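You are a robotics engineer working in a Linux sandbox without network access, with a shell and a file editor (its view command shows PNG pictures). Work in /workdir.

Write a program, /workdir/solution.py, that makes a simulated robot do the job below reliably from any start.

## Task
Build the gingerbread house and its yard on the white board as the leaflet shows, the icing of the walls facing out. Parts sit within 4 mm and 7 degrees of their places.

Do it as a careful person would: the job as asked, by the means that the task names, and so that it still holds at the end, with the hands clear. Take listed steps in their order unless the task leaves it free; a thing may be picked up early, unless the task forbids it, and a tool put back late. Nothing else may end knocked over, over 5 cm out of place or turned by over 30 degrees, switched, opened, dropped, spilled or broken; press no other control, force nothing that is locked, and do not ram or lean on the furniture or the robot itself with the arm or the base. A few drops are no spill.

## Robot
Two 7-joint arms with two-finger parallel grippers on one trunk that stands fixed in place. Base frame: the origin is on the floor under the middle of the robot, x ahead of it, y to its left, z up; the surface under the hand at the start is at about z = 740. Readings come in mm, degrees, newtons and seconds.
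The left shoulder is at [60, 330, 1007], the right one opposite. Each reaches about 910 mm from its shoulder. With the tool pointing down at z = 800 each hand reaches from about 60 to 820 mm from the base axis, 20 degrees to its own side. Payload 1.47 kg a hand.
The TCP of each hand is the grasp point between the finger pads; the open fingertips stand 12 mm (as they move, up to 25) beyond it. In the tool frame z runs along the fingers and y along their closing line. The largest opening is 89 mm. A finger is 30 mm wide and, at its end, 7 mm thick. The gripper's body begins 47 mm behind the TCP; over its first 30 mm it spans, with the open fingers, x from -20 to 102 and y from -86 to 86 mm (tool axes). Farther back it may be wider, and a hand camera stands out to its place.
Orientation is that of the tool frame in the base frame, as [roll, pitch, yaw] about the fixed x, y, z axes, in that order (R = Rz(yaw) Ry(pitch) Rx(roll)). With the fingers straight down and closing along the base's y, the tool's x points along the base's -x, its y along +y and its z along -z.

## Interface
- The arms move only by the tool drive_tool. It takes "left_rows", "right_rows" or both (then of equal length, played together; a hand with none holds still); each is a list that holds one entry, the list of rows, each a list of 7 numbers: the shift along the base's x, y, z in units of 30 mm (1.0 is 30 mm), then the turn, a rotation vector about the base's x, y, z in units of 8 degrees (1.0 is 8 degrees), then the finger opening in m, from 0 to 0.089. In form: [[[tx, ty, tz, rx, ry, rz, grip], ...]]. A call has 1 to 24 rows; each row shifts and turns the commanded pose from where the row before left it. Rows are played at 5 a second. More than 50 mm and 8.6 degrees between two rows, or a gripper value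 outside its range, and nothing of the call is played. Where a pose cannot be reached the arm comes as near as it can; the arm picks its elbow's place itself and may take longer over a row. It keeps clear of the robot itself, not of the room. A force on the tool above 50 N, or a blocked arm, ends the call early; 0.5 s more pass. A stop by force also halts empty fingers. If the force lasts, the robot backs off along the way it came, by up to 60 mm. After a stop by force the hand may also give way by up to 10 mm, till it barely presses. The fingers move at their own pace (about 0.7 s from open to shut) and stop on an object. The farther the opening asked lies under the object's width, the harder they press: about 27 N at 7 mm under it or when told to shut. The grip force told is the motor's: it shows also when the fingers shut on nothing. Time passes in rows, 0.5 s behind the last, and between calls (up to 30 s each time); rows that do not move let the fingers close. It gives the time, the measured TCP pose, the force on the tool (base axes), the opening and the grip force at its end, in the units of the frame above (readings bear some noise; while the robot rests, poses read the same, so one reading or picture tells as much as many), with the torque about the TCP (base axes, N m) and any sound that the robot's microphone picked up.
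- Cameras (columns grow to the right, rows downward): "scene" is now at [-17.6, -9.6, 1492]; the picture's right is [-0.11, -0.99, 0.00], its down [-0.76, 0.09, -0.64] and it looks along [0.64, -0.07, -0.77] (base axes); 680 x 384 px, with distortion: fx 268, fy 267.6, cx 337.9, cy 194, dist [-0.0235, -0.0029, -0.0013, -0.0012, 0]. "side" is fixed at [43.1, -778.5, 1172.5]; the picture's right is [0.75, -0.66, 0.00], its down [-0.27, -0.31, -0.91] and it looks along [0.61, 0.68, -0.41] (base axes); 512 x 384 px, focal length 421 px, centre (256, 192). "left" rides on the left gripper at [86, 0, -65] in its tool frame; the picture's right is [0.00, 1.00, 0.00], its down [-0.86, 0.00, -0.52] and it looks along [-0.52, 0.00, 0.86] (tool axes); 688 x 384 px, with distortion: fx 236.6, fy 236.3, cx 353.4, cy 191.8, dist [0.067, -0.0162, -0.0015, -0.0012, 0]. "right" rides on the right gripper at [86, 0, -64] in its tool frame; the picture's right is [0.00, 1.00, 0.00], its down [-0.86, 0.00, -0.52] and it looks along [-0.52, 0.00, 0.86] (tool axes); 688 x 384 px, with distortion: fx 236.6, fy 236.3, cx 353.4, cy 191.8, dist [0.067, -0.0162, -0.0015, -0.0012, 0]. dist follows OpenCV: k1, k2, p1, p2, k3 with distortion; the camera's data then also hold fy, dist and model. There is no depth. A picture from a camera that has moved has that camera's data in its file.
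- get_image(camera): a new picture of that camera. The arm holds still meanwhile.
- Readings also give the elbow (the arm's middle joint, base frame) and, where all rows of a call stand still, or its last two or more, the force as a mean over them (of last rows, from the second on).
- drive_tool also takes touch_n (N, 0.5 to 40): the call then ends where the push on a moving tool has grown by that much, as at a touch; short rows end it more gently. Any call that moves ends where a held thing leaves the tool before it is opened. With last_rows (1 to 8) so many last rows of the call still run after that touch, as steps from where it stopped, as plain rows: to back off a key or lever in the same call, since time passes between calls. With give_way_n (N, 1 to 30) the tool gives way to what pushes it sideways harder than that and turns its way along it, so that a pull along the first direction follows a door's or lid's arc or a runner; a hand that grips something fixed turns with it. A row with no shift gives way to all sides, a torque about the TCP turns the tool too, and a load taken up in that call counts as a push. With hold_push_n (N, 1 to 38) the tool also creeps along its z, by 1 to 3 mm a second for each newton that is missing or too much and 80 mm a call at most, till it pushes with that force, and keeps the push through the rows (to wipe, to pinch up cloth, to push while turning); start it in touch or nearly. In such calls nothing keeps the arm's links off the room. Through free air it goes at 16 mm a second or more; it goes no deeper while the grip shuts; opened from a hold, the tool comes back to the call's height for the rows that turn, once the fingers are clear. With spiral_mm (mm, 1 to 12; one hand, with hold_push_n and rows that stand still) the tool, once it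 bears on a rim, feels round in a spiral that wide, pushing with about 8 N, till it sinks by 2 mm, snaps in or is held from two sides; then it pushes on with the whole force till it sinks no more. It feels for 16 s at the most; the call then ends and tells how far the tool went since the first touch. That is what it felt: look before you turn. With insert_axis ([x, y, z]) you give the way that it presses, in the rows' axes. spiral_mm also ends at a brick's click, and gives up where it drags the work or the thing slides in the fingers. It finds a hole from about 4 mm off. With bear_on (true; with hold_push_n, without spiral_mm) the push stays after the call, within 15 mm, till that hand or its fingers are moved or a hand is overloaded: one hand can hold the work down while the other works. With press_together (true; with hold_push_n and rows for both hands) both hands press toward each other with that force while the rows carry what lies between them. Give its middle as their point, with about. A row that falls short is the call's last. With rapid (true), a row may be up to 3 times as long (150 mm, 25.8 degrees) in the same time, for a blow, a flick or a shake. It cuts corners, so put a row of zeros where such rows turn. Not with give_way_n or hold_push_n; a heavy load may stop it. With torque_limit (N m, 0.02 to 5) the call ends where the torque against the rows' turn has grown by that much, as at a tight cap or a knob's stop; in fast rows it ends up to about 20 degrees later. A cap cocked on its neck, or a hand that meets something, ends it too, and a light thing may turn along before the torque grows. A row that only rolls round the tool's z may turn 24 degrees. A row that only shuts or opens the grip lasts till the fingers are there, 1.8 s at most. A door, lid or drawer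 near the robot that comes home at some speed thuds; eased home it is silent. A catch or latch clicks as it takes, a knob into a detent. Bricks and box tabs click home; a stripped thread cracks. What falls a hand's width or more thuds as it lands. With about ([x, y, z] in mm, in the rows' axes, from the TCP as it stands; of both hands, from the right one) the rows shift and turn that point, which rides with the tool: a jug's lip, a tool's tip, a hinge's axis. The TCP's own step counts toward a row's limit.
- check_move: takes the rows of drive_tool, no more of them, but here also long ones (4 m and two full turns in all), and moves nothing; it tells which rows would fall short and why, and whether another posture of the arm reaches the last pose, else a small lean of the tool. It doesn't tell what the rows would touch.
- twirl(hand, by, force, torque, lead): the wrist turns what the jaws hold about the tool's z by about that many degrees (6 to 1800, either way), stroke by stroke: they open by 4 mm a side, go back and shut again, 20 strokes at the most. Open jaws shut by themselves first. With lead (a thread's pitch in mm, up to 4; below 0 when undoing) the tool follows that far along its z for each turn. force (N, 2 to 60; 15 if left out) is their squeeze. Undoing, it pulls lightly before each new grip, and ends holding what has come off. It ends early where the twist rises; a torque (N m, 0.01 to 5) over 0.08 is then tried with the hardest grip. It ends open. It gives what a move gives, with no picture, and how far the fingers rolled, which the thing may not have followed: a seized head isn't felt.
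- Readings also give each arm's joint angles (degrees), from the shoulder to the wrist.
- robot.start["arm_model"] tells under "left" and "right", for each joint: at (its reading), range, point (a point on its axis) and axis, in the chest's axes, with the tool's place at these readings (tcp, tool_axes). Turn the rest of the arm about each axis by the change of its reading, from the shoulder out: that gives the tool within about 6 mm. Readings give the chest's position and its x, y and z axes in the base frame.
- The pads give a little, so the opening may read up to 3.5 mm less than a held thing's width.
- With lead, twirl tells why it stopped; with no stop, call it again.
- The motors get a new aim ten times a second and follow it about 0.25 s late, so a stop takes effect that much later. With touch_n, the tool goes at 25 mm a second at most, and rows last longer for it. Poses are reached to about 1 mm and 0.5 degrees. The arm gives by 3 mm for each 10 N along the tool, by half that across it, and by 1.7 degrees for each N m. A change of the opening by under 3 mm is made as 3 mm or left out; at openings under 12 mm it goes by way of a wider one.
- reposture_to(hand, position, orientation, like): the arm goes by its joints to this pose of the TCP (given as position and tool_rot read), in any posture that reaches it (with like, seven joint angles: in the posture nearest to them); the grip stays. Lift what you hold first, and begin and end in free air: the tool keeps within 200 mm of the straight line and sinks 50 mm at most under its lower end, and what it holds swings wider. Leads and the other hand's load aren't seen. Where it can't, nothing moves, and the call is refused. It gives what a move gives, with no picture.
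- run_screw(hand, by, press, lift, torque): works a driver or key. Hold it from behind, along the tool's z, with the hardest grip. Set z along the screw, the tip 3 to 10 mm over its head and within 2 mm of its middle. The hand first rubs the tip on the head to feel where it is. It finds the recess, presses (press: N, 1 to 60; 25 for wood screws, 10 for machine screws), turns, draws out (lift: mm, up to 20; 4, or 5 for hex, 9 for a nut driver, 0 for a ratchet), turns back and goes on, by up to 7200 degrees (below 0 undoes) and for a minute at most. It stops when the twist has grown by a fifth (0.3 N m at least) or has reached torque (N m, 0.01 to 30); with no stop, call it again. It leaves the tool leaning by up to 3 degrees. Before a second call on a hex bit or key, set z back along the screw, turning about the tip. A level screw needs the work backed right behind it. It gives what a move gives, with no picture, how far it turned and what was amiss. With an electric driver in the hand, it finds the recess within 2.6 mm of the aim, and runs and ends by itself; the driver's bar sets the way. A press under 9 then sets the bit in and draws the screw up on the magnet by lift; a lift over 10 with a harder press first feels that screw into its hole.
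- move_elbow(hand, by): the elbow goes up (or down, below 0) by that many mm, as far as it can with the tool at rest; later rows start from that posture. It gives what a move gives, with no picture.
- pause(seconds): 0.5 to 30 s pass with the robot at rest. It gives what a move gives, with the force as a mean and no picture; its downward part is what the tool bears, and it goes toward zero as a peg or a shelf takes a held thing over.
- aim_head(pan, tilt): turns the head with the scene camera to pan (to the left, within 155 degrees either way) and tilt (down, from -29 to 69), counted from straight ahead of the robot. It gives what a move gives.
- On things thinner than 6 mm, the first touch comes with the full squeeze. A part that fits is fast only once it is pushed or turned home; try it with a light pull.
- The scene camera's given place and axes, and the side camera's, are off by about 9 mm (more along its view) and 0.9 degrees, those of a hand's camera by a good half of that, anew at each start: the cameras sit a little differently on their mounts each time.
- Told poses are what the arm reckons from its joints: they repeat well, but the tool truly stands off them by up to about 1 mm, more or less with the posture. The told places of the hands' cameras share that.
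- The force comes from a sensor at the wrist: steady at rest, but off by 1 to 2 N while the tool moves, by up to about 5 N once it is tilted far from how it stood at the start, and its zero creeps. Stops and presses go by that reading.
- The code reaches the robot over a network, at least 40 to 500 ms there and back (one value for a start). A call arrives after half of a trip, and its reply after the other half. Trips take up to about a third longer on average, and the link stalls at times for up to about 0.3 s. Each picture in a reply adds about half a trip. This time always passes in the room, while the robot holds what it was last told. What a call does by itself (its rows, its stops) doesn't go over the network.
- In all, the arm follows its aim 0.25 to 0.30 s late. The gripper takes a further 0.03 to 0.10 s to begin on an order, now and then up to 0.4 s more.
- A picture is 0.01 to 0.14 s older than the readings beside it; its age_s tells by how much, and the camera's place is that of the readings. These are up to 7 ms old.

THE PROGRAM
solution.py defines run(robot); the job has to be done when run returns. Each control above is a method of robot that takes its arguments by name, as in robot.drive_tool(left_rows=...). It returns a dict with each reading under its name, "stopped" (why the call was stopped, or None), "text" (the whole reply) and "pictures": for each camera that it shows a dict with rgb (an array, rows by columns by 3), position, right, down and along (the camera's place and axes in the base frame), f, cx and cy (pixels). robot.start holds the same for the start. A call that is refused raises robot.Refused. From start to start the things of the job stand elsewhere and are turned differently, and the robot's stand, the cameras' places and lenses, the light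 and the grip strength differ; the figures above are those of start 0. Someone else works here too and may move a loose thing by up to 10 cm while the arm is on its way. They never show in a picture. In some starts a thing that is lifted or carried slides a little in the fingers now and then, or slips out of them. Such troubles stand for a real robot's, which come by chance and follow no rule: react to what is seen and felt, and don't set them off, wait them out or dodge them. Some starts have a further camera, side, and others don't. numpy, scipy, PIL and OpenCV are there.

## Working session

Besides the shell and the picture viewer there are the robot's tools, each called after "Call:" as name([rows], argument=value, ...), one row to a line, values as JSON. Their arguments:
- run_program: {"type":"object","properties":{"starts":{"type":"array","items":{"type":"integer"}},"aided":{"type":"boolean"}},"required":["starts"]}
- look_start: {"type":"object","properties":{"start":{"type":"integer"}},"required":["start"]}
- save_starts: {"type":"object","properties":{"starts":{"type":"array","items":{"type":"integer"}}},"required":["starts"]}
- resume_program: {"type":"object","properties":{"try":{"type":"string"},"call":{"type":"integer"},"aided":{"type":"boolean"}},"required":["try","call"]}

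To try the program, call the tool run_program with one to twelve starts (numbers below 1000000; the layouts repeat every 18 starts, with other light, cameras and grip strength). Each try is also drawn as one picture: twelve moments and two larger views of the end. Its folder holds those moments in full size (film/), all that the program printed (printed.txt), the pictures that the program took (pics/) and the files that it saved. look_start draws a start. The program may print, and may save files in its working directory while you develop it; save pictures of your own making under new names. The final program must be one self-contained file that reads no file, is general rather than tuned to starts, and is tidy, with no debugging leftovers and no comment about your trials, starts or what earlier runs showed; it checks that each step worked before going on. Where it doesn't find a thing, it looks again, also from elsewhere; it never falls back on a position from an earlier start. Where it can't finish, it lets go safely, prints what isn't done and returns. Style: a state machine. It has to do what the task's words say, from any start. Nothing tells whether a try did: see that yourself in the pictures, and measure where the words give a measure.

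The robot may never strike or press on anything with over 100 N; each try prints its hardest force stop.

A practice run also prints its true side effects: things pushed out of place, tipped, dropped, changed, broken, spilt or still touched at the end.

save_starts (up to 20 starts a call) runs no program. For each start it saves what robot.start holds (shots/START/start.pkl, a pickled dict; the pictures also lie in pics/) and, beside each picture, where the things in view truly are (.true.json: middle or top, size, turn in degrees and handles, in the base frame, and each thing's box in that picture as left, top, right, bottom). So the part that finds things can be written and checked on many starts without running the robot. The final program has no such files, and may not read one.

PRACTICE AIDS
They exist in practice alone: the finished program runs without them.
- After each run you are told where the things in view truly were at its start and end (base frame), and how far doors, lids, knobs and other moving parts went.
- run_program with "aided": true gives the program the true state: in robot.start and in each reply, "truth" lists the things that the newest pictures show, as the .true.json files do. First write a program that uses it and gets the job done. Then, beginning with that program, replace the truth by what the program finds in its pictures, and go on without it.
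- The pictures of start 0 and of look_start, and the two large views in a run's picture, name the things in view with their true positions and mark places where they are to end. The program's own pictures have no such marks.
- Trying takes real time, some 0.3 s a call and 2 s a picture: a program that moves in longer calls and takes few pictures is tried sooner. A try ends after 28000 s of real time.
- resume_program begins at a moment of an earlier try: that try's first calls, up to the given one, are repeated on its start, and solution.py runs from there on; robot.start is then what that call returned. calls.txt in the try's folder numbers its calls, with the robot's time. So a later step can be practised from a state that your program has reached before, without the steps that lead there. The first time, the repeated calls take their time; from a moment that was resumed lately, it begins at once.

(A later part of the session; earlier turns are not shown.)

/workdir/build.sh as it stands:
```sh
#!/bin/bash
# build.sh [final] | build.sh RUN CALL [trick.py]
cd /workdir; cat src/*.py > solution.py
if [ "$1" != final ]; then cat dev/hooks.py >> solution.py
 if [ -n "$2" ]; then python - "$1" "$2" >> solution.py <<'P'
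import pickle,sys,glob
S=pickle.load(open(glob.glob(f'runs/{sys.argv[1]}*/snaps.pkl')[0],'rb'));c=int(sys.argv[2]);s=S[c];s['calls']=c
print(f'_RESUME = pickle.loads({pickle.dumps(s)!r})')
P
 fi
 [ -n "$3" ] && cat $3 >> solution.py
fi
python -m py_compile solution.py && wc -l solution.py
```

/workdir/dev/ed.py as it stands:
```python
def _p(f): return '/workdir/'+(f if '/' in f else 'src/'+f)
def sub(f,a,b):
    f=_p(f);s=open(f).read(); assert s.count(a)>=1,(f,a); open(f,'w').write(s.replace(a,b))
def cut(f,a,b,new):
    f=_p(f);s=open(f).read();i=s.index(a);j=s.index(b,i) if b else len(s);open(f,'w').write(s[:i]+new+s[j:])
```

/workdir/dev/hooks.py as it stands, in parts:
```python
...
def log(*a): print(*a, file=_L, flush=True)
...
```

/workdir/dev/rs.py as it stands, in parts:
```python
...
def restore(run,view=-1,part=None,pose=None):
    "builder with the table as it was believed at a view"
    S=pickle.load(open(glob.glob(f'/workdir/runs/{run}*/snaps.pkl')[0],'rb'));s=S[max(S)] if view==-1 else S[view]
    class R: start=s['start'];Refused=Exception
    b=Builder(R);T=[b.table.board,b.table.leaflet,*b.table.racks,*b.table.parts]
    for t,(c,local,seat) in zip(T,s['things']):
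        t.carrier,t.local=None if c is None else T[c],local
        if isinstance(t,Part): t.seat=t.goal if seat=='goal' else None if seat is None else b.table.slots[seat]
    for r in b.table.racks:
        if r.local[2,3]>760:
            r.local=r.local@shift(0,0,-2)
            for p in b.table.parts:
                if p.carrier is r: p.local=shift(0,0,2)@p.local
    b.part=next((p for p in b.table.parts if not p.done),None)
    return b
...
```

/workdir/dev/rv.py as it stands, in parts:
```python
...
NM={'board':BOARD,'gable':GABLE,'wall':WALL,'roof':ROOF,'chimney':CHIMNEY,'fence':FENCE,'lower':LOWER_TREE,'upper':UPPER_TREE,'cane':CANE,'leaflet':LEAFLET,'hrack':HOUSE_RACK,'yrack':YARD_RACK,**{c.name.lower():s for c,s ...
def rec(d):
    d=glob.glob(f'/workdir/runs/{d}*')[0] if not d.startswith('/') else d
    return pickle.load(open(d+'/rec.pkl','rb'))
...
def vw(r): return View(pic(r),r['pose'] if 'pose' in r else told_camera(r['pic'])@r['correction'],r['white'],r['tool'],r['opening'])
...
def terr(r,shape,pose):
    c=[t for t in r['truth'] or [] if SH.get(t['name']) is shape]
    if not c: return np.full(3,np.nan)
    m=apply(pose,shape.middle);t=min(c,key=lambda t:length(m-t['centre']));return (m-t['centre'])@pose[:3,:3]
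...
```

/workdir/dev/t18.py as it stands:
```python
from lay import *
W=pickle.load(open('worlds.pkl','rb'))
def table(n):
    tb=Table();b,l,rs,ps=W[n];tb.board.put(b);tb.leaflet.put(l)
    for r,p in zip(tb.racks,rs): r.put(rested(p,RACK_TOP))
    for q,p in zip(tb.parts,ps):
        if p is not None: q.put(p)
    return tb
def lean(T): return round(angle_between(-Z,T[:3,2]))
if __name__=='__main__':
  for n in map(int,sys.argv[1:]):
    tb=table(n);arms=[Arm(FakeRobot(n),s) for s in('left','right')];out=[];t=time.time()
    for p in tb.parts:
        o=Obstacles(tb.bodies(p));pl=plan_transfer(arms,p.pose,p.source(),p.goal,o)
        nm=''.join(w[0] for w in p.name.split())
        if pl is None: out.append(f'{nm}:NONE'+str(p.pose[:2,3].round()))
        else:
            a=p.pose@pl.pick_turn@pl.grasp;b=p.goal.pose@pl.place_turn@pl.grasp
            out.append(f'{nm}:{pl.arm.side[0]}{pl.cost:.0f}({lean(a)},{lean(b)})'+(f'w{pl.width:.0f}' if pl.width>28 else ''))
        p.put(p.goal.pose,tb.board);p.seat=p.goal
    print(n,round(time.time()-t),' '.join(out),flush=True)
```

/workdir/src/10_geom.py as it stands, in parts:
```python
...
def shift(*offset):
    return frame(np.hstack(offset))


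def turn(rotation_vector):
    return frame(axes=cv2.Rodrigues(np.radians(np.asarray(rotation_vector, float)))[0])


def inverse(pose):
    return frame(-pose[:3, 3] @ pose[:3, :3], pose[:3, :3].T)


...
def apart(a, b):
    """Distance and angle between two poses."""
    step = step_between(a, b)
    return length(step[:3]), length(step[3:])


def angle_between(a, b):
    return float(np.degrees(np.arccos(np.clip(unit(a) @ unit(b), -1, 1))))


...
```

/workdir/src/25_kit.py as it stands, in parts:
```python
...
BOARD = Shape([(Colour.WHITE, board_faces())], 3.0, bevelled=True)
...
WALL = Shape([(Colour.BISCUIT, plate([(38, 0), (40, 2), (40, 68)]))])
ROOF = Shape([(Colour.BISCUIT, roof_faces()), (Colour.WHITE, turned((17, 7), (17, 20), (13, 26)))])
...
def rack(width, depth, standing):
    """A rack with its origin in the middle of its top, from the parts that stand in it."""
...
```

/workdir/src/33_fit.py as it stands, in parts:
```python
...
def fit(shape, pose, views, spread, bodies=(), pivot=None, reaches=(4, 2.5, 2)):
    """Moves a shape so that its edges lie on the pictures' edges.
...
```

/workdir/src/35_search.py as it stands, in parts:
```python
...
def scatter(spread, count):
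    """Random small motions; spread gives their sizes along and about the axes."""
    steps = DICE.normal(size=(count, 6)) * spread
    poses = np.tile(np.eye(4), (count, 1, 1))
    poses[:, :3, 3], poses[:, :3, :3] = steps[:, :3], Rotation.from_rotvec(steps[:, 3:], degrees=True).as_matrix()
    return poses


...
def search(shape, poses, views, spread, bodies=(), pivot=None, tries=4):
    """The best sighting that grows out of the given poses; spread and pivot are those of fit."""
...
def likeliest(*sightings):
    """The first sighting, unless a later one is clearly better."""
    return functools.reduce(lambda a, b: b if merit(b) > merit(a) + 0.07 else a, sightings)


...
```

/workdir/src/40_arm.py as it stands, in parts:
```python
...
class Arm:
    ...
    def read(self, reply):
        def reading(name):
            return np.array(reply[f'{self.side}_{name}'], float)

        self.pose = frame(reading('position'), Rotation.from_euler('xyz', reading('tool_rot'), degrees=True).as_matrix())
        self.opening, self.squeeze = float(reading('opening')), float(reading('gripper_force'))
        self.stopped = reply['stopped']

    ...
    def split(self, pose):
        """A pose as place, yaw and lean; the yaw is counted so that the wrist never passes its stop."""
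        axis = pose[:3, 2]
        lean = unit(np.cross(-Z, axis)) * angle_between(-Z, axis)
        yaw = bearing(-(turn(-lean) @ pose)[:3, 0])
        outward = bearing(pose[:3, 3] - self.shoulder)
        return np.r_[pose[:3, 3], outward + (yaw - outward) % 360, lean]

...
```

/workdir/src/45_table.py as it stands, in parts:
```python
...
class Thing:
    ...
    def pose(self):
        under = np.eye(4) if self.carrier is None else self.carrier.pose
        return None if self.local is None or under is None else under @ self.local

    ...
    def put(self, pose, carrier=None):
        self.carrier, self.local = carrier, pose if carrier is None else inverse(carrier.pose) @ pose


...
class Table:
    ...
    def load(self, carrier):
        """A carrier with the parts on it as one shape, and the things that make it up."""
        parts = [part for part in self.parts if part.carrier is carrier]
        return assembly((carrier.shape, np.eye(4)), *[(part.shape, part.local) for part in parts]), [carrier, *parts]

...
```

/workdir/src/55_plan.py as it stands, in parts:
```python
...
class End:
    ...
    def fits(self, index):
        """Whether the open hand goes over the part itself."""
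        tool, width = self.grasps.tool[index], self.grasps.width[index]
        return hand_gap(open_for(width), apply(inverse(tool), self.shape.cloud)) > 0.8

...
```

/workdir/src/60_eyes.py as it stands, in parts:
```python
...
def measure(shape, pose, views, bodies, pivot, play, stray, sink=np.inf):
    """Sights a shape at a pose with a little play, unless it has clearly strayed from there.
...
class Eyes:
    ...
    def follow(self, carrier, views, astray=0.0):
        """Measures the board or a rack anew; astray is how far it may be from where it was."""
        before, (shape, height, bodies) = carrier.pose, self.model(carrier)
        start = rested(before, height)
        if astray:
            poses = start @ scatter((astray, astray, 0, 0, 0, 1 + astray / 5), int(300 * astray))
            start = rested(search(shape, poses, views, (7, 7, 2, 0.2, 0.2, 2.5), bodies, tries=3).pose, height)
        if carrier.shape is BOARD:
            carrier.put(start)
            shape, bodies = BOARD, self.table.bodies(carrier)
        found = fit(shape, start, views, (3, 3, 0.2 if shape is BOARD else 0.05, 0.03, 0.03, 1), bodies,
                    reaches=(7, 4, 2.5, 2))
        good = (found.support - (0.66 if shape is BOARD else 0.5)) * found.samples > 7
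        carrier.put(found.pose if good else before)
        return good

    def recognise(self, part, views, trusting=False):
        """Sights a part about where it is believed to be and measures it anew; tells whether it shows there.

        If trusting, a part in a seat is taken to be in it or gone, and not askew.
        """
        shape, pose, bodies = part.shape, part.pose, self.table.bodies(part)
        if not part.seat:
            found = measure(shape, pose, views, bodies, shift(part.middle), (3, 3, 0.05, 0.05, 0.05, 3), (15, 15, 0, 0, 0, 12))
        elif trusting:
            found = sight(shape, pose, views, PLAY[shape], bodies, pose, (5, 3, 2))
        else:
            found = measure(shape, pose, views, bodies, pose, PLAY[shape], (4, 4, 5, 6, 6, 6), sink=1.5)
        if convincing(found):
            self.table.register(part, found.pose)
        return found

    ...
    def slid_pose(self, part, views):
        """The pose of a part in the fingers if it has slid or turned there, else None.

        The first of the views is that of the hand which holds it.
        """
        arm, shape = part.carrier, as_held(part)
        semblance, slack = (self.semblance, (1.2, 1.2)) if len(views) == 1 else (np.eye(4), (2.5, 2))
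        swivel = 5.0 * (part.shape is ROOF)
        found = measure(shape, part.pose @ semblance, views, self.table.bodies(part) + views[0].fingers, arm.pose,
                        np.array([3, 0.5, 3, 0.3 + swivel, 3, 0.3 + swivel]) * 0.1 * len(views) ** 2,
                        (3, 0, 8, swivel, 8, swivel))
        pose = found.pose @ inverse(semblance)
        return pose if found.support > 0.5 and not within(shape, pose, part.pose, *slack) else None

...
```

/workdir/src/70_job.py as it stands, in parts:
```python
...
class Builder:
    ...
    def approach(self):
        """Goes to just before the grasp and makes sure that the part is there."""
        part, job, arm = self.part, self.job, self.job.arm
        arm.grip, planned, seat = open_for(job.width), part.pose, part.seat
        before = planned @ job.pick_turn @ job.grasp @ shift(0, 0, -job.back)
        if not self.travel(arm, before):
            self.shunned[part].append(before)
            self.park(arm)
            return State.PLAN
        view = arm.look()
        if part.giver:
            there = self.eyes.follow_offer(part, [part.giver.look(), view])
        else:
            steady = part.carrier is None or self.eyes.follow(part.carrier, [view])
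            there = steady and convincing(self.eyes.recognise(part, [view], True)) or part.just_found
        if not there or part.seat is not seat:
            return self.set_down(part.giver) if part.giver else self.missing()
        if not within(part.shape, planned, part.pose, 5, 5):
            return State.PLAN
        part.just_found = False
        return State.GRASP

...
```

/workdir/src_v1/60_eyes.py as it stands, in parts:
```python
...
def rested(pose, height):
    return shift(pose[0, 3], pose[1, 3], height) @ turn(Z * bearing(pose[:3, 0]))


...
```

```bash
cd /workdir/dev; python - <<'E'
from ed import *
cut('60_eyes.py',"        start = rested(before, height)\n        if astray:","    def recognise(",'''        starts, fits = [rested(before, height)], []
        if astray:
            poses = starts[0] @ scatter((astray, astray, 0, 0, 0, 1 + astray / 5), int(300 * astray))
            starts.append(rested(search(shape, poses, views, (7, 7, 2, 0.2, 0.2, 2.5), bodies, tries=3).pose, height))
        for start in starts:
            if carrier.shape is BOARD:
                carrier.put(start)
                shape, bodies = BOARD, self.table.bodies(carrier)
            fits.append(fit(shape, start, views, (3, 3, 0.2 if shape is BOARD else 0.05, 0.03, 0.03, 1), bodies,
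                            reaches=(7, 4, 2.5, 2)))
        found = max(fits, key=lambda found: found.support)
        good = (found.support - (0.66 if shape is BOARD else 0.5)) * found.samples > 7
        carrier.put(found.pose if good else before)
        return good

''')
E
cd ..; ./build.sh; cat dev/lib.py | head -20; cat > dev/t60.py <<'E'
from rs import *
import re
def cases(run):
    L=open(glob.glob(f'/workdir/runs/{run}*/log.txt')[0]).read().split('\n');out=[]
    for i,l in enumerate(L):
        m=re.match(r'\d+s #(\d+) APPROACH',l)
        if m and (v:=re.match(r'\s+fit rack v\[(\d+)\] s([\d.]+)',L[i+1])):
            pm=[re.match(r'\d+s #(\d+) PLAN (.*)',x) for x in L[i-3:i]];pm=[x for x in pm if x]
            if pm: out.append((int(pm[-1][1]),pm[-1][2].strip(),int(v[1]),float(v[2])))
    return out
run=sys.argv[1];R=rec(run);S=pickle.load(open(glob.glob(f'/workdir/runs/{run}*/snaps.pkl')[0],'rb'))
for call,name,vi,s in cases(run):
    if call not in S: continue
    b=restore(run,call);p=next(p for p in b.table.parts if p.name==name);rack=p.carrier;v=vw(R[vi]);o=[]
    b.eyes.follow(rack,[v]);ref=rack.pose;pp=p.pose;t=time.time()
    for d in ((0,0,0),(0,0,0),(17,0,0),(-17,0,0),(8,0,0),(-25,2,1),(0,12,0)):
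        rack.put(ref@shift(d[0],d[1],0)@turn(Z*d[2]));g=b.eyes.follow(rack,[v],12);o.append(f"{'ok' if g else 'NO'}{apart(p.pose,pp)[0]:4.1f}")
    print(run,f'{name:24}',s,*o,f'{(time.time()-t)/7:.1f}s',flush=True)
E
cd dev; for r in 028_start117 026_start110 026_start107 028_start113; do python t60.py $r > /tmp/t60_$r.txt 2>&1 & done; wait; cat /tmp/t60_*.txt
```

```text
2379 solution.py
import glob,pickle,json,os,time,sys
for _f in sorted(glob.glob('/workdir/src/*.py')): exec(compile(open(_f).read(),_f,'exec'))
np.set_printoptions(suppress=True,precision=2,linewidth=170)
def picfile(p):
    p=p.replace('.png','');d=json.load(open(p+'.json'));d['rgb']=cv2.imread(p+'.png')[:,:,::-1].copy();return d
def draw(view,items,scale=2,bodies=None,gain=1.0,crop=None,flip=True,label=''):
    im=cv2.resize(np.clip(view.rgb[:,:,::-1]*gain,0,255).astype(np.uint8),None,fx=scale,fy=scale,interpolation=cv2.INTER_CUBIC);allp=[]
    for k,(sh,T) in enumerate(items):
        s=view.outline(sh,T,[b for b in (items if bodies is None else bodies) if b[1] is not T])
        uv=(view.project(apply(T,sh.edge[s]))+.5)*scale-.5;allp+=list(uv)
        for u in uv: cv2.circle(im,(int(u[0]*16),int(u[1]*16)),10,(255,255,0),-1,cv2.LINE_AA,4)
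    if crop and len(allp):
        c=(np.min(allp,0)+np.max(allp,0))/2;im=cv2.getRectSubPix(im,crop,(float(round(c[0]))+.5,float(round(c[1]))+.5))
    elif crop: im=im[:crop[1],:crop[0]]
    if flip: im=im[::-1,::-1].copy()
    if label: cv2.putText(im,label,(3,14),0,.5,(0,255,255),1)
    return im
def sheet(ims,cols,out='/workdir/pics/t.png'):
    h=max(i.shape[0] for i in ims);w=max(i.shape[1] for i in ims);o=np.zeros((-(-len(ims)//cols)*h,cols*w,3),np.uint8)
    for k,i in enumerate(ims): o[k//cols*h:k//cols*h+i.shape[0],k%cols*w:k%cols*w+i.shape[1]]=i
026_start107 door gable               0.71 ok 0.0 ok 0.0 ok12.2 ok 0.0 ok 0.0 ok 0.0 ok 0.0 0.6s
026_start107 window gable             0.72 ok 0.0 ok 0.0 ok 0.0 ok 5.3 ok 5.4 ok 0.0 ok 0.0 0.5s
026_start107 left wall                0.68 ok 0.0 ok 0.0 ok 0.0 ok 0.0 ok 0.0 ok 0.0 ok 0.0 0.7s
026_start107 right wall               0.69 ok 0.0 ok 0.0 ok13.4 ok 0.0 ok 0.0 ok23.3 ok 0.0 0.8s
026_start107 left fence               0.58 ok 0.0 ok 0.0 ok 0.0 ok 0.0 ok 0.0 ok 0.0 ok 0.0 1.8s
026_start107 right fence              0.65 ok 0.0 ok 0.0 ok 0.0 ok 0.0 ok 0.0 ok 0.0 ok 0.0 2.3s
026_start107 left lower tree half     0.65 ok 0.0 ok 0.0 ok 0.0 ok 0.0 ok 0.0 ok 0.0 ok 0.0 1.7s
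026_start107 right lower tree half    0.67 ok 0.0 ok 0.0 ok 0.0 ok 0.0 ok 0.0 ok 0.0 ok 0.0 1.9s
026_start107 left upper tree half     0.67 ok 0.0 ok 0.0 ok 0.0 ok 0.0 ok 0.0 ok 0.0 ok 0.0 1.8s
026_start107 right upper tree half    0.69 ok 0.0 ok 0.0 ok14.4 ok 0.0 NO 8.0 ok14.4 NO12.0 1.7s
026_start107 left candy cane          0.76 ok 0.0 ok 0.0 ok 0.0 ok 0.0 ok 0.0 ok 0.0 ok 0.0 1.5s
026_start107 right candy cane         0.72 ok 0.0 ok 0.0 ok 0.0 ok 0.0 ok 0.0 ok 0.0 ok 0.0 0.6s
026_start110 door gable               0.65 ok 0.0 ok 0.0 ok 0.0 ok 0.0 ok 0.0 ok 0.0 ok 0.0 0.7s
026_start110 window gable             0.64 ok 0.0 ok 0.0 ok 0.0 ok 0.0 ok 0.0 ok 0.0 ok 0.0 0.7s
026_start110 left wall                0.6 ok 0.0 ok 0.0 ok 0.0 NO17.0 NO 8.0 NO24.6 NO12.0 0.7s
026_start110 right wall               0.57 ok 0.0 ok 0.0 ok 0.0 ok 0.0 NO 8.0 ok 0.0 ok 0.0 0.7s
026_start110 left fence               0.7 ok 0.0 ok 0.0 ok 0.0 ok 0.0 ok 0.0 ok 0.0 ok 0.0 2.0s
026_start110 right fence              0.66 ok 0.0 ok 0.0 ok 0.0 ok 0.0 ok 0.0 ok 0.0 ok 0.0 2.0s
026_start110 left lower tree half     0.7 ok 0.0 ok 0.0 ok 0.0 ok 0.0 ok 0.0 ok 0.0 ok 0.0 1.8s
026_start110 right lower tree half    0.68 ok 0.0 ok 0.0 ok 0.0 ok 0.0 ok 0.0 ok 0.0 ok 0.0 1.8s
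026_start110 left upper tree half     0.75 ok 0.0 ok 0.0 ok 0.0 ok 0.0 ok 0.0 ok 0.0 ok 0.0 1.7s
026_start110 right upper tree half    0.75 ok 0.0 ok 0.0 ok 0.0 ok 0.0 ok 0.1 ok 0.0 ok 0.0 1.3s
026_start110 left candy cane          0.78 ok 0.0 ok 0.0 ok 0.0 ok 0.0 ok 0.0 ok 0.0 ok 0.0 1.4s
026_start110 right candy cane         0.74 ok 0.0 ok 0.0 ok 0.0 ok 0.0 ok 0.0 ok 0.0 ok 0.0 0.7s
028_start113 door gable               0.63 ok 0.0 ok 0.0 ok 0.0 ok 0.0 ok 0.0 ok 0.0 ok 0.0 0.8s
028_start113 window gable             0.68 ok 0.0 ok 0.0 ok 0.0 ok 0.0 ok 0.0 ok 0.0 ok 0.0 0.7s
028_start113 left wall                0.68 ok 0.0 ok 0.0 ok 0.0 ok 0.0 ok 0.0 ok 0.0 ok 0.0 0.7s
028_start113 right wall               0.69 ok 0.0 ok 0.0 ok14.5 ok 0.0 ok11.8 ok 0.0 ok 0.0 0.5s
028_start113 left fence               0.62 ok 0.0 ok 0.0 ok 0.0 ok 0.0 ok 0.0 ok 0.0 ok 0.0 1.9s
028_start113 right fence              0.69 ok 0.0 ok 0.0 ok 0.0 ok 0.0 ok 0.0 ok 0.0 ok 0.0 2.3s
028_start113 left lower tree half     0.68 ok 0.0 ok 0.0 ok 0.0 NO17.0 ok 0.0 ok 0.0 ok 0.0 1.7s
028_start113 right lower tree half    0.69 ok 0.0 ok 0.0 ok 0.0 ok 0.0 ok 0.0 ok 0.0 ok 0.0 1.9s
028_start113 left upper tree half     0.68 ok 0.0 ok 0.0 ok 0.0 ok 0.0 ok 0.0 ok 0.0 ok 0.0 1.8s
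028_start113 right upper tree half    0.72 ok 0.0 ok 0.0 ok15.2 NO17.0 NO 8.0 NO25.9 NO12.0 1.7s
028_start113 left candy cane          0.77 ok 0.0 ok 0.0 ok 0.0 ok 0.0 ok 0.0 ok 0.0 ok 0.0 1.5s
028_start113 right candy cane         0.76 ok 0.0 ok 0.0 ok 0.0 ok 0.0 ok 0.0 ok 0.0 ok 0.0 0.6s
028_start117 door gable               0.65 ok 0.0 ok 0.0 ok 0.0 ok 0.0 ok 0.0 ok 0.0 ok 0.0 0.8s
028_start117 window gable             0.66 ok 0.0 ok 0.0 ok 0.0 ok 0.0 ok 0.0 ok 0.0 ok 0.0 0.7s
028_start117 left wall                0.59 ok 0.0 ok 0.0 ok 0.0 NO17.0 ok 0.0 NO24.6 NO12.0 0.7s
028_start117 right wall               0.56 ok 0.0 ok 0.0 ok 0.0 ok 0.0 ok 0.0 ok 0.0 ok 0.0 0.8s
028_start117 left fence               0.6 ok 0.0 ok 0.0 ok 0.0 ok 0.2 ok 0.0 ok 0.0 NO12.0 2.2s
028_start117 right fence              0.66 ok 0.0 ok 0.0 ok 0.0 ok 0.0 ok 0.0 ok 0.0 ok 0.0 2.3s
028_start117 left lower tree half     0.65 ok 0.0 ok 0.0 ok 0.0 ok 0.0 ok 0.0 ok 0.0 ok 0.0 1.7s
028_start117 right lower tree half    0.65 ok 0.0 ok 0.0 ok 0.0 ok 0.0 ok 0.0 ok 0.0 ok 0.0 1.6s
028_start117 left upper tree half     0.67 ok 0.0 ok 0.0 ok 0.0 ok 0.0 ok 0.0 ok 0.0 ok 0.0 1.6s
028_start117 right upper tree half    0.69 ok 0.0 ok 0.0 NO17.0 ok 0.0 NO 8.0 ok 0.0 ok 0.0 1.7s
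028_start117 left candy cane          0.76 ok 0.0 ok 0.0 ok 0.0 ok 0.0 ok 0.0 ok 0.0 ok 0.0 1.3s
028_start117 right candy cane         0.68 ok 0.0 ok 0.0 ok 0.0 ok 0.0 ok 0.0 ok 0.0 ok 0.0 0.5s
028_start117 right candy cane         0.71 ok 0.0 ok 0.0 ok 0.0 ok 0.0 ok 0.0 ok 0.0 ok 0.0 0.3s
```

```bash
cd /workdir; grep -n -B6 -A22 "fit rack v\[[0-9]*\] s0.14" runs/026_start112/log.txt | cut -c1-170; ./sm 026_start112 | grep -v ": [LR][0-9.]* c a i([-0-9]*)$"
```

```text
241-716s #303 CHECK 
242-    fit board v[98] s0.95 c0.00 n290 [ 0.3 -0.2  0.2 -0.   0.  -0. ] 
243-    meas chimney v[98] s0.67 c0.92 n177  | +0.04 [ 0.6  0.  -0.2  2.9  0.5 -0.4] 
244-716s #304 PLAN left fence
245-    right cost 3.7 w7 to left fence grasp [12.5  0.  52.1] [-0.3  0.  -0.9] cam [-0.9  0.   0.3] cpu 1.6
246-716s #304 APPROACH 
247:    fit rack v[99] s0.14 c0.00 n630 [-0.2  0.3  0.   0.  -0.   0.2] 
248-728s #308 SEEK left fence
249-    search rack v[100] s0.74 c0.78 n299 [602.7  -8.3 754. ] 
250-    fit board v[100] s0.76 c0.00 n144 [ 0.3 -1.6 -0.  -0.  -0.  -0. ] 
251-    search rack v[100] s0.84 c0.09 n135 [667.8 398.4 762.7] 
252-    fit rack v[100] s0.84 c0.00 n134 [-1.4  3.3  0.  -0.   0.  -0.2] 
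253-    search rack v[100] s0.74 c0.24 n267 [ 635.8 -308.2  755.5] 
254-    fit rack v[100] s0.74 c0.00 n269 [-1.3 -2.7 -0.   0.  -0.   0.1] 
255-    search rack v[101, 102, 103] s0.71 c0.32 n2012 [ 664.4 -285.2  760.3] 
256-    fit rack v[101, 102, 103] s0.69 c0.00 n2016 [ 0.1  0.4  0.1  0.  -0.  -0. ] 
257-    sight fence v[100, 101, 102, 103] s0.67 c0.49 n538 [ 0.  -0.8  0.4 -1.2  0.  -0.1] 
258-    sight fence v[100, 101, 102, 103] s0.67 c0.49 n538 [-0.   0.8  0.4  1.2 -0.  -0.1] 
259-    search fence v[100, 101, 102, 103] s0.67 c0.48 n521 [ 619.6 -244.7  749.4] 
260-    search fence v[100, 101, 102, 103] s0.67 c0.48 n537 [ 619.7 -245.6  749.8] 
261-    search fence v[100, 101, 102, 103] s0.67 c0.49 n541 [ 618.4 -245.2  749.4] 
262-    search fence v[100, 101, 102, 103] s0.67 c0.49 n540 [ 618.5 -245.1  749.5] 
263-    sight fence v[104, 105, 106] s0.77 c0.81 n488 [-0.5  1.2  0.3  1.4  0.1  0.1] 
264-    sight fence v[104, 105, 106] s0.77 c0.81 n488 [ 0.5 -1.2  0.3 -1.4 -0.1  0.1] 
265-    search fence v[104, 105, 106] s0.50 c0.80 n551 [ 620.2 -274.8  756.3] 
266-    search fence v[104, 105, 106] s0.51 c0.83 n542 [ 620.4 -274.9  754. ] 
267-    search fence v[104, 105, 106] s0.61 c0.84 n425 [ 619.3 -301.9  748.5] 
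268-    search fence v[104, 105, 106] s0.77 c0.80 n510 [ 621.3 -244.6  749.4] 
269-      reg left fence a rack [ 620.7 -244.7  769.9] [-0.0, 0.03, 1.0]
== 026_start112
 ORIENT CALIBRATE SURVEY
#205 right roof: L8.0 c SLIP thud mf SEEK INSPECT
#240 right roof: L21.9>the other hand c
#304 left fence: R3.7 SEEK
#323 left fence: R2.9 c a nr i(0)
#386 right lower tree half: R1.5 c a i(10)(9) SHOW c a i(12)(12) a i(13)(13) a i(12)(2)
#499 right candy cane: R4.0 c a i(8)(-0)
#562 purple gumdrop: L7.1 c a i(0) INSPECT FINISH END 1348s calls 590 pics 183 cpu 186 mem 499
```

```bash
cd /workdir; grep -n "fit rack\|search rack" runs/026_start112/log.txt | head -12 | cut -c1-150; cd dev; python rv.py 026_start112 18 99 100 101
```

```text
3:    search rack v[1] s0.79 c0.56 n179 [693.8 403.4 739.7] 
4:    search rack v[1] s0.72 c0.24 n306 [ 639.7 -312.4  756.9] 
13:    search rack v[15, 16, 17] s0.62 c0.57 n1300 [701.1 434.2 758.7] 
14:    fit rack v[15, 16, 17] s0.60 c0.00 n1296 [ 0.1  0.1  0.  -0.   0.  -0.2] 
15:    search rack v[18, 19, 20] s0.75 c0.34 n1835 [ 664.6 -285.6  760.3] 
16:    fit rack v[18, 19, 20] s0.73 c0.00 n1836 [-0.1  0.4  0.1  0.   0.   0. ] 
48:    fit rack v[39] s0.70 c0.00 n353 [ 1.3  2.4  0.   0.  -0.  -0.7] 
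70:    fit rack v[45] s0.76 c0.00 n329 [ 0.3  0.1 -0.   0.  -0.   0.2] 
92:    fit rack v[51] s0.75 c0.00 n290 [-1.1  0.1  0.  -0.  -0.   0.1] 
114:    fit rack v[57] s0.72 c0.00 n293 [-0.4 -0.8 -0.  -0.  -0.  -0.2] 
169:    search rack v[72] s0.79 c0.81 n273 [605.1  -8.1 751. ] 
171:    search rack v[72] s0.84 c0.09 n134 [672.4 400.9 757.8] 
```

View /workdir/pics/t.png

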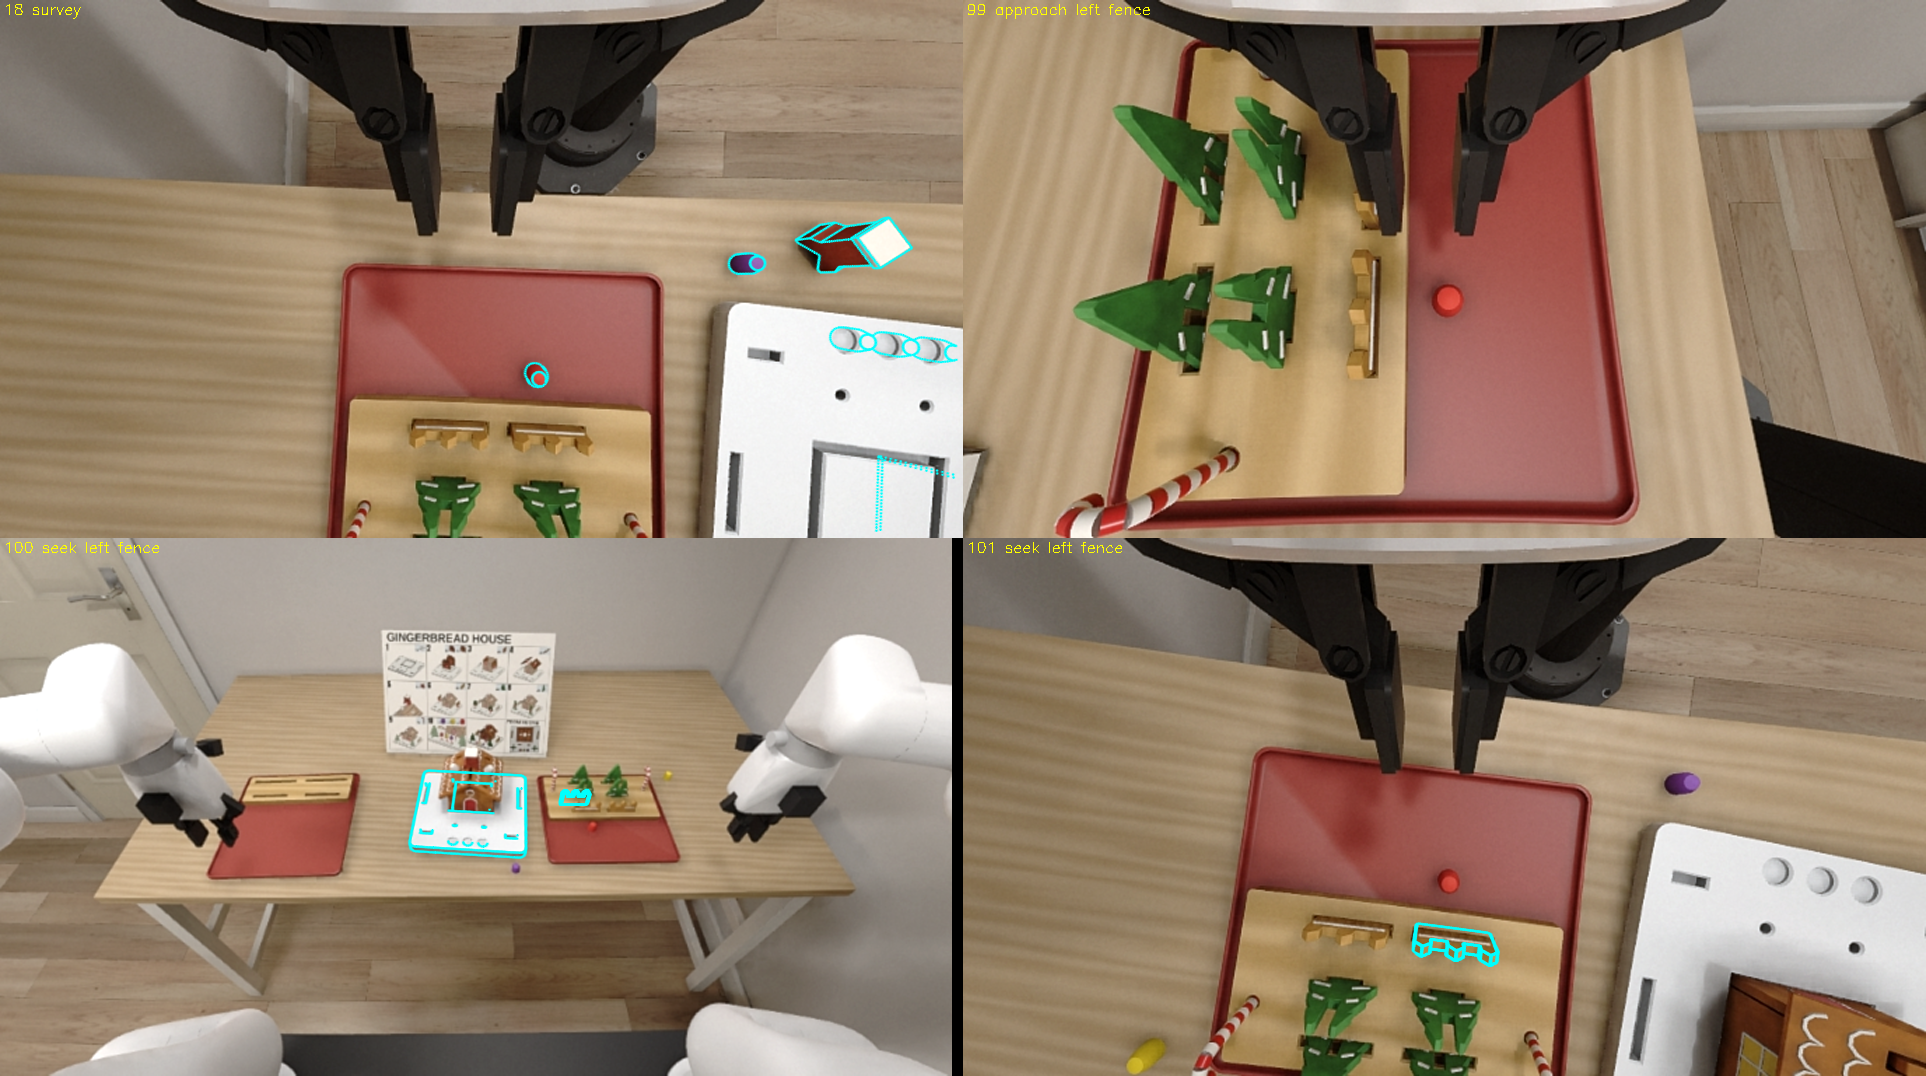

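```bash
cd /workdir/dev; python - <<'E'
from ed import *
sub('70_job.py',"self.eyes.follow(part.carrier, [view])\n            there","self.eyes.follow(part.carrier, [view], 12)\n            there")
sub('60_eyes.py','''        found = measure(shape, part.pose @ semblance, views, self.table.bodies(part) + views[0].fingers, arm.pose,
                        np.array([3, 0.5, 3, 0.3 + swivel, 3, 0.3 + swivel]) * 0.1 * len(views) ** 2,
                        (3, 0, 8, swivel, 8, swivel))
''','''        play = np.array([3, 0.5, 3, 0.3 + swivel, 3, 0.3 + swivel]) * 0.1 * len(views) ** 2
        strays = [(3, 0, 8, swivel, 8, swivel), (8, 0, 10, swivel, 30, swivel)][:len(views)]
        found = likeliest(*(measure(shape, part.pose @ semblance, views, self.table.bodies(part) + views[0].fingers,
                                    arm.pose, play, stray) for stray in strays))
''')
E
cat > t61.py <<'E'
from rs import *
import re
for run in sys.argv[1:]:
  R=rec(run);L=open(glob.glob(f'/workdir/runs/{run}*/log.txt')[0]).read().split('\n')
  for i,l in enumerate(L):
    if re.match(r'\d+s #\d+ SHOW',l) and (m:=re.match(r'\s+meas (\w+) v\[(\d+), (\d+)\] (s\S+ c\S+)',L[i+1])):
        a,c=int(m[2]),int(m[3]);sh=NM[m[1]];V=[vw(R[a]),vw(R[c])];pose=R[a]['fits'][0][1];tool=R[a]['tool']
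        bodies=[(NM[n],p) for n,p in R[a]['bodies'] if apart(p,pose)[0]>60]+V[0].fingers;sw=5.*(sh is ROOF)
        play=np.array([3,.5,3,.3+sw,3,.3+sw])*.4;t=time.time()
        f=[measure(sh,pose,V,bodies,tool,play,s) for s in((3,0,8,sw,8,sw),(8,0,10,sw,30,sw))]
        print(run,m[1],a,m[4],[(round(x.support,2),round(x.colour,2),terr(R[a],sh,x.pose).round(1).tolist()) for x in f],np.round(apart(f[0].pose,f[1].pose),1),'WIDE' if likeliest(*f) is f[1] else '',round(time.time()-t,1),flush=True)
E
python t61.py 029_start121 029_start120 029_start119 026_start112 026_start109 028_start113 028_start114 028_start115 028_start116 028_start117 028_start118 2>&1 | cut -c1-200
```

```text
029_start121 wall 85 s0.28 c0.41 [(0.41, 0.75, [7.7, 0.1, -6.0]), (0.41, 0.75, [7.7, 0.1, -6.0])] [0. 0.]  0.9
029_start121 wall 90 s0.48 c0.77 [(0.32, 0.76, [5.4, 0.1, -3.6]), (0.32, 0.76, [5.4, 0.1, -3.6])] [0. 0.]  1.0
029_start121 wall 99 s0.47 c0.77 [(0.43, 0.67, [6.5, 0.4, -20.0]), (0.32, 0.76, [6.3, 0.1, -3.7])] [16.1  1.5]  1.0
029_start121 upper 268 s0.77 c0.88 [(0.76, 0.88, [0.3, 0.5, 0.3]), (0.76, 0.88, [0.3, 0.5, 0.3])] [0. 0.]  0.9
029_start121 upper 271 s0.77 c0.88 [(0.78, 0.88, [0.7, -0.5, 1.4]), (0.78, 0.88, [0.7, -0.5, 1.4])] [0. 0.]  1.0
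029_start121 cane 362 s0.64 c0.55 [(0.69, 0.57, [0.1, 0.4, -0.1]), (0.69, 0.56, [0.1, -0.1, -0.2])] [0.7 0.4]  1.4
029_start120 lower 174 s0.81 c0.87 [(0.75, 0.87, [-0.4, 0.3, 0.1]), (0.75, 0.87, [-0.4, 0.3, 0.1])] [0. 0.]  0.9
029_start119 cane 253 s0.60 c0.11 [(0.74, 0.53, [-0.1, -0.0, -0.1]), (0.74, 0.53, [-0.1, -0.0, -0.1])] [0. 0.]  1.3
026_start112 lower 130 s0.81 c0.84 [(0.77, 0.84, [nan, nan, nan]), (0.77, 0.84, [nan, nan, nan])] [0. 0.]  0.9
026_start109 wall 56 s0.86 c0.93 [(0.73, 0.89, [nan, nan, nan]), (0.73, 0.89, [nan, nan, nan])] [0. 0.]  0.8
026_start109 wall 67 s0.83 c0.76 [(0.76, 0.75, [nan, nan, nan]), (0.76, 0.75, [nan, nan, nan])] [0. 0.]  0.8
026_start109 gable 107 s0.85 c0.95 [(0.68, 0.94, [nan, nan, nan]), (0.68, 0.94, [nan, nan, nan])] [0. 0.]  1.0
026_start109 gable 111 s0.84 c0.95 [(0.76, 0.94, [nan, nan, nan]), (0.76, 0.94, [nan, nan, nan])] [0. 0.]  0.9
026_start109 gable 115 s0.84 c0.95 [(0.73, 0.93, [nan, nan, nan]), (0.73, 0.93, [nan, nan, nan])] [0. 0.]  1.0
026_start109 gable 119 s0.86 c0.96 [(0.75, 0.94, [nan, nan, nan]), (0.75, 0.94, [nan, nan, nan])] [0. 0.]  0.9
026_start109 gable 134 s0.85 c0.95 [(0.75, 0.93, [nan, nan, nan]), (0.75, 0.93, [nan, nan, nan])] [0. 0.]  0.8
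026_start109 gable 143 s0.86 c0.96 [(0.76, 0.95, [nan, nan, nan]), (0.76, 0.95, [nan, nan, nan])] [0. 0.]  0.9
028_start113 upper 127 s0.51 c0.78 [(0.79, 0.8, [nan, nan, nan]), (0.79, 0.8, [nan, nan, nan])] [0. 0.]  0.9
028_start113 upper 138 s0.55 c0.80 [(0.8, 0.82, [nan, nan, nan]), (0.8, 0.82, [nan, nan, nan])] [0. 0.]  0.9
028_start114 gable 50 s0.38 c0.74 [(0.72, 0.96, [nan, nan, nan]), (0.72, 0.96, [nan, nan, nan])] [0. 0.]  1.0
028_start114 lower 112 s0.79 c0.85 [(0.77, 0.85, [nan, nan, nan]), (0.77, 0.85, [nan, nan, nan])] [0. 0.]  0.9
028_start114 cane 143 s0.71 c0.52 [(0.72, 0.54, [nan, nan, nan]), (0.72, 0.54, [nan, nan, nan])] [0.1 0.2]  1.3
028_start118 gable 48 s0.42 c0.84 [(0.71, 0.97, [nan, nan, nan]), (0.71, 0.97, [nan, nan, nan])] [0. 0.]  0.8
```

```bash
cd /workdir/dev; python rv.py 029_start121 85 86 90 91
```

```text
(no output)
```

View /workdir/pics/t.png

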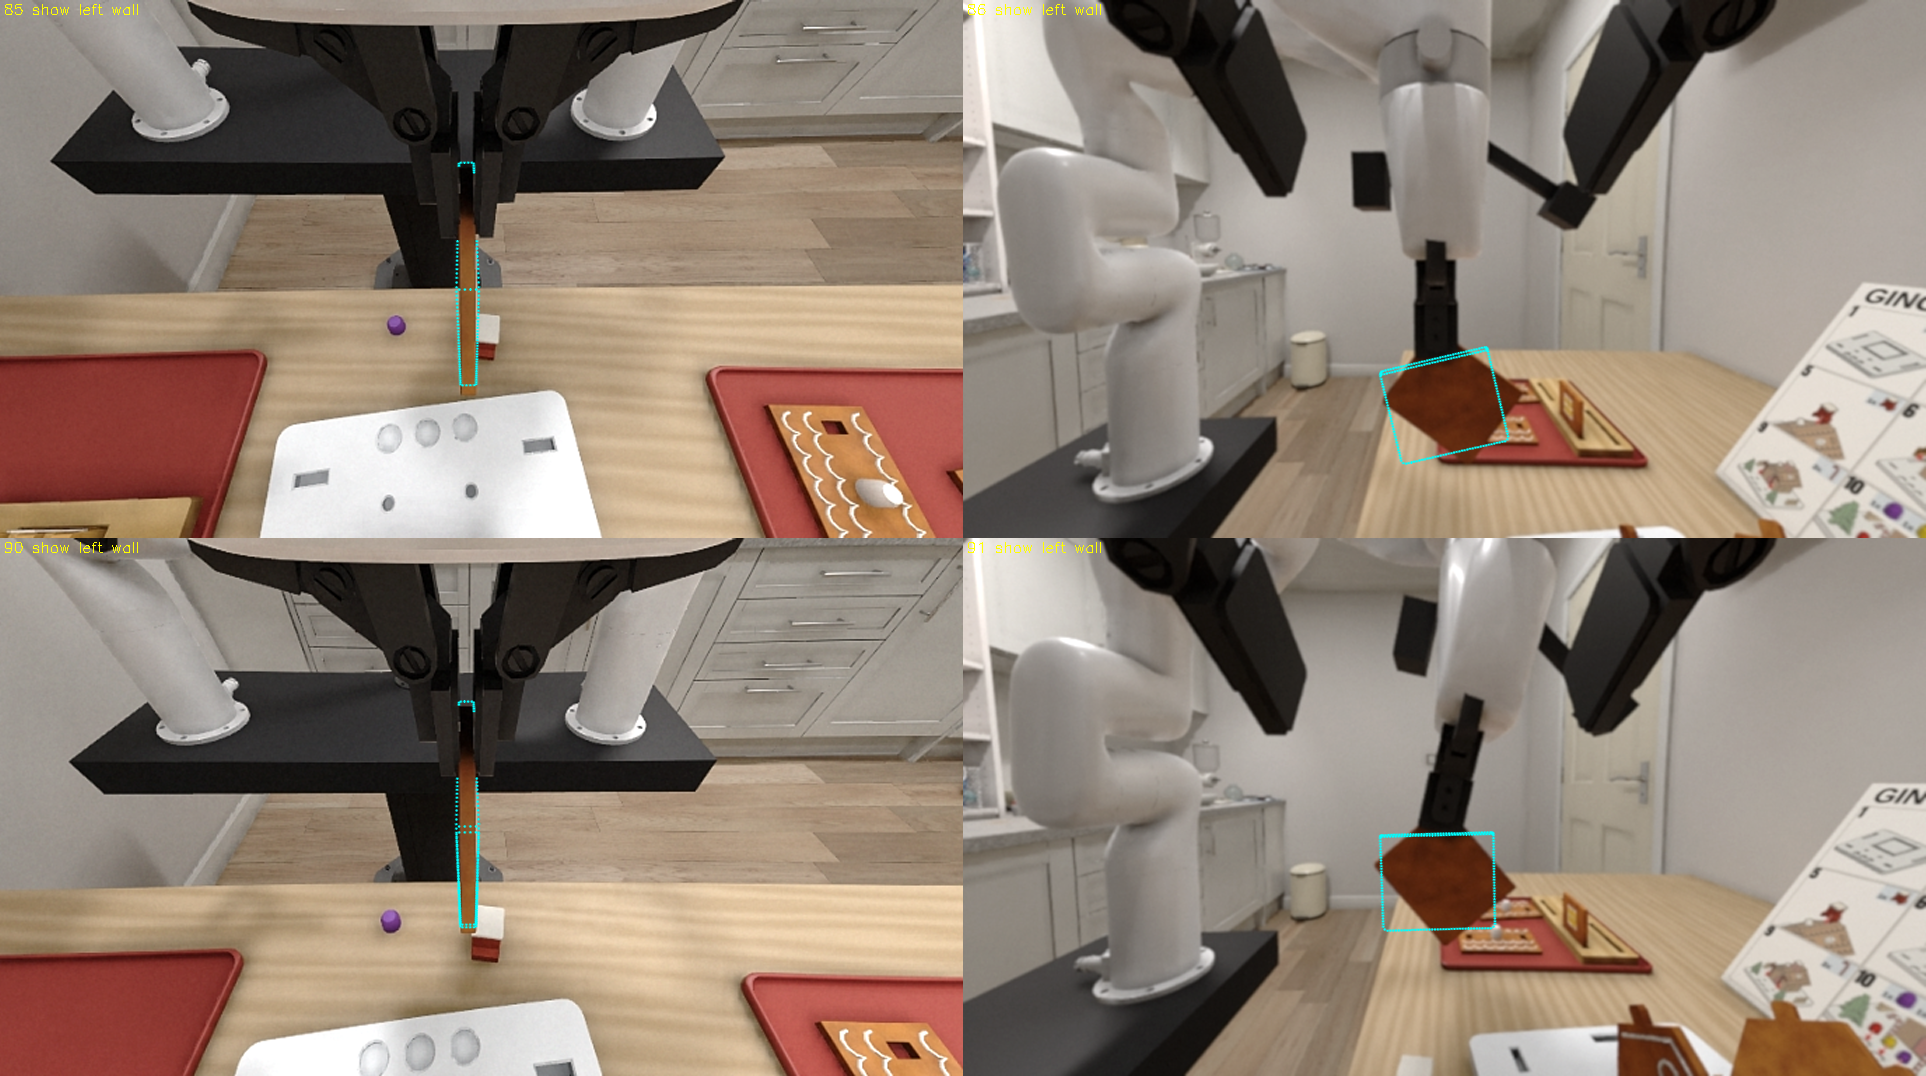

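```bash
cd /workdir/dev; cat > t62.py <<'E'
from rs import *
R=rec('029_start121');sh=WALL
local=inverse(R[81]['tool'])@R[81]['fits'][0][1]
for a,c,own in((85,86,0),(90,91,0),(90,91,1),(99,100,1)):
    V=[vw(R[a]),vw(R[c])];tool=R[a]['tool'];pose=R[a]['fits'][0][1] if own else tool@local
    bodies=[(NM[n],p) for n,p in R[a]['bodies'] if apart(p,pose)[0]>60]+V[0].fingers
    play=np.array([3,.5,3,.3,3,.3])*.4
    for s in((8,0,10,0,30,0),(15,0,12,0,30,0),(20,0,15,0,30,0)):
        f=[measure(sh,pose,V,bodies,tool,play,s) for _ in range(4)]
        print(a,own,s,[(round(x.support,2),round(x.colour,2),round(angle_between(Z,x.pose[:3,2]))) for x in f])
E
python t62.py
```

```text
85 0 (8, 0, 10, 0, 30, 0) [(0.44, 0.81, 53), (0.57, 0.94, 37), (0.57, 0.94, 37), (0.57, 0.94, 37)]
85 0 (15, 0, 12, 0, 30, 0) [(0.57, 0.94, 37), (0.57, 0.94, 37), (0.57, 0.94, 37), (0.57, 0.94, 37)]
85 0 (20, 0, 15, 0, 30, 0) [(0.57, 0.94, 37), (0.57, 0.94, 37), (0.57, 0.94, 37), (0.57, 0.94, 37)]
90 0 (8, 0, 10, 0, 30, 0) [(0.31, 0.76, 2), (0.55, 0.91, 50), (0.31, 0.77, 4), (0.44, 0.79, 40)]
90 0 (15, 0, 12, 0, 30, 0) [(0.55, 0.91, 50), (0.55, 0.91, 50), (0.55, 0.91, 50), (0.55, 0.91, 50)]
90 0 (20, 0, 15, 0, 30, 0) [(0.55, 0.91, 50), (0.55, 0.91, 50), (0.55, 0.91, 50), (0.55, 0.91, 50)]
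90 1 (8, 0, 10, 0, 30, 0) [(0.32, 0.76, 1), (0.44, 0.66, 1), (0.43, 0.68, 1), (0.32, 0.76, 1)]
90 1 (15, 0, 12, 0, 30, 0) [(0.42, 0.81, 40), (0.42, 0.81, 40), (0.54, 0.91, 51), (0.42, 0.81, 40)]
90 1 (20, 0, 15, 0, 30, 0) [(0.54, 0.91, 51), (0.42, 0.81, 40), (0.42, 0.81, 40), (0.54, 0.91, 51)]
99 1 (8, 0, 10, 0, 30, 0) [(0.32, 0.76, 1), (0.32, 0.76, 1), (0.32, 0.76, 1), (0.32, 0.76, 1)]
99 1 (15, 0, 12, 0, 30, 0) [(0.41, 0.81, 41), (0.32, 0.76, 1), (0.44, 0.78, 42), (0.32, 0.76, 1)]
99 1 (20, 0, 15, 0, 30, 0) [(0.41, 0.81, 41), (0.32, 0.76, 1), (0.41, 0.81, 41), (0.54, 0.92, 50)]
```

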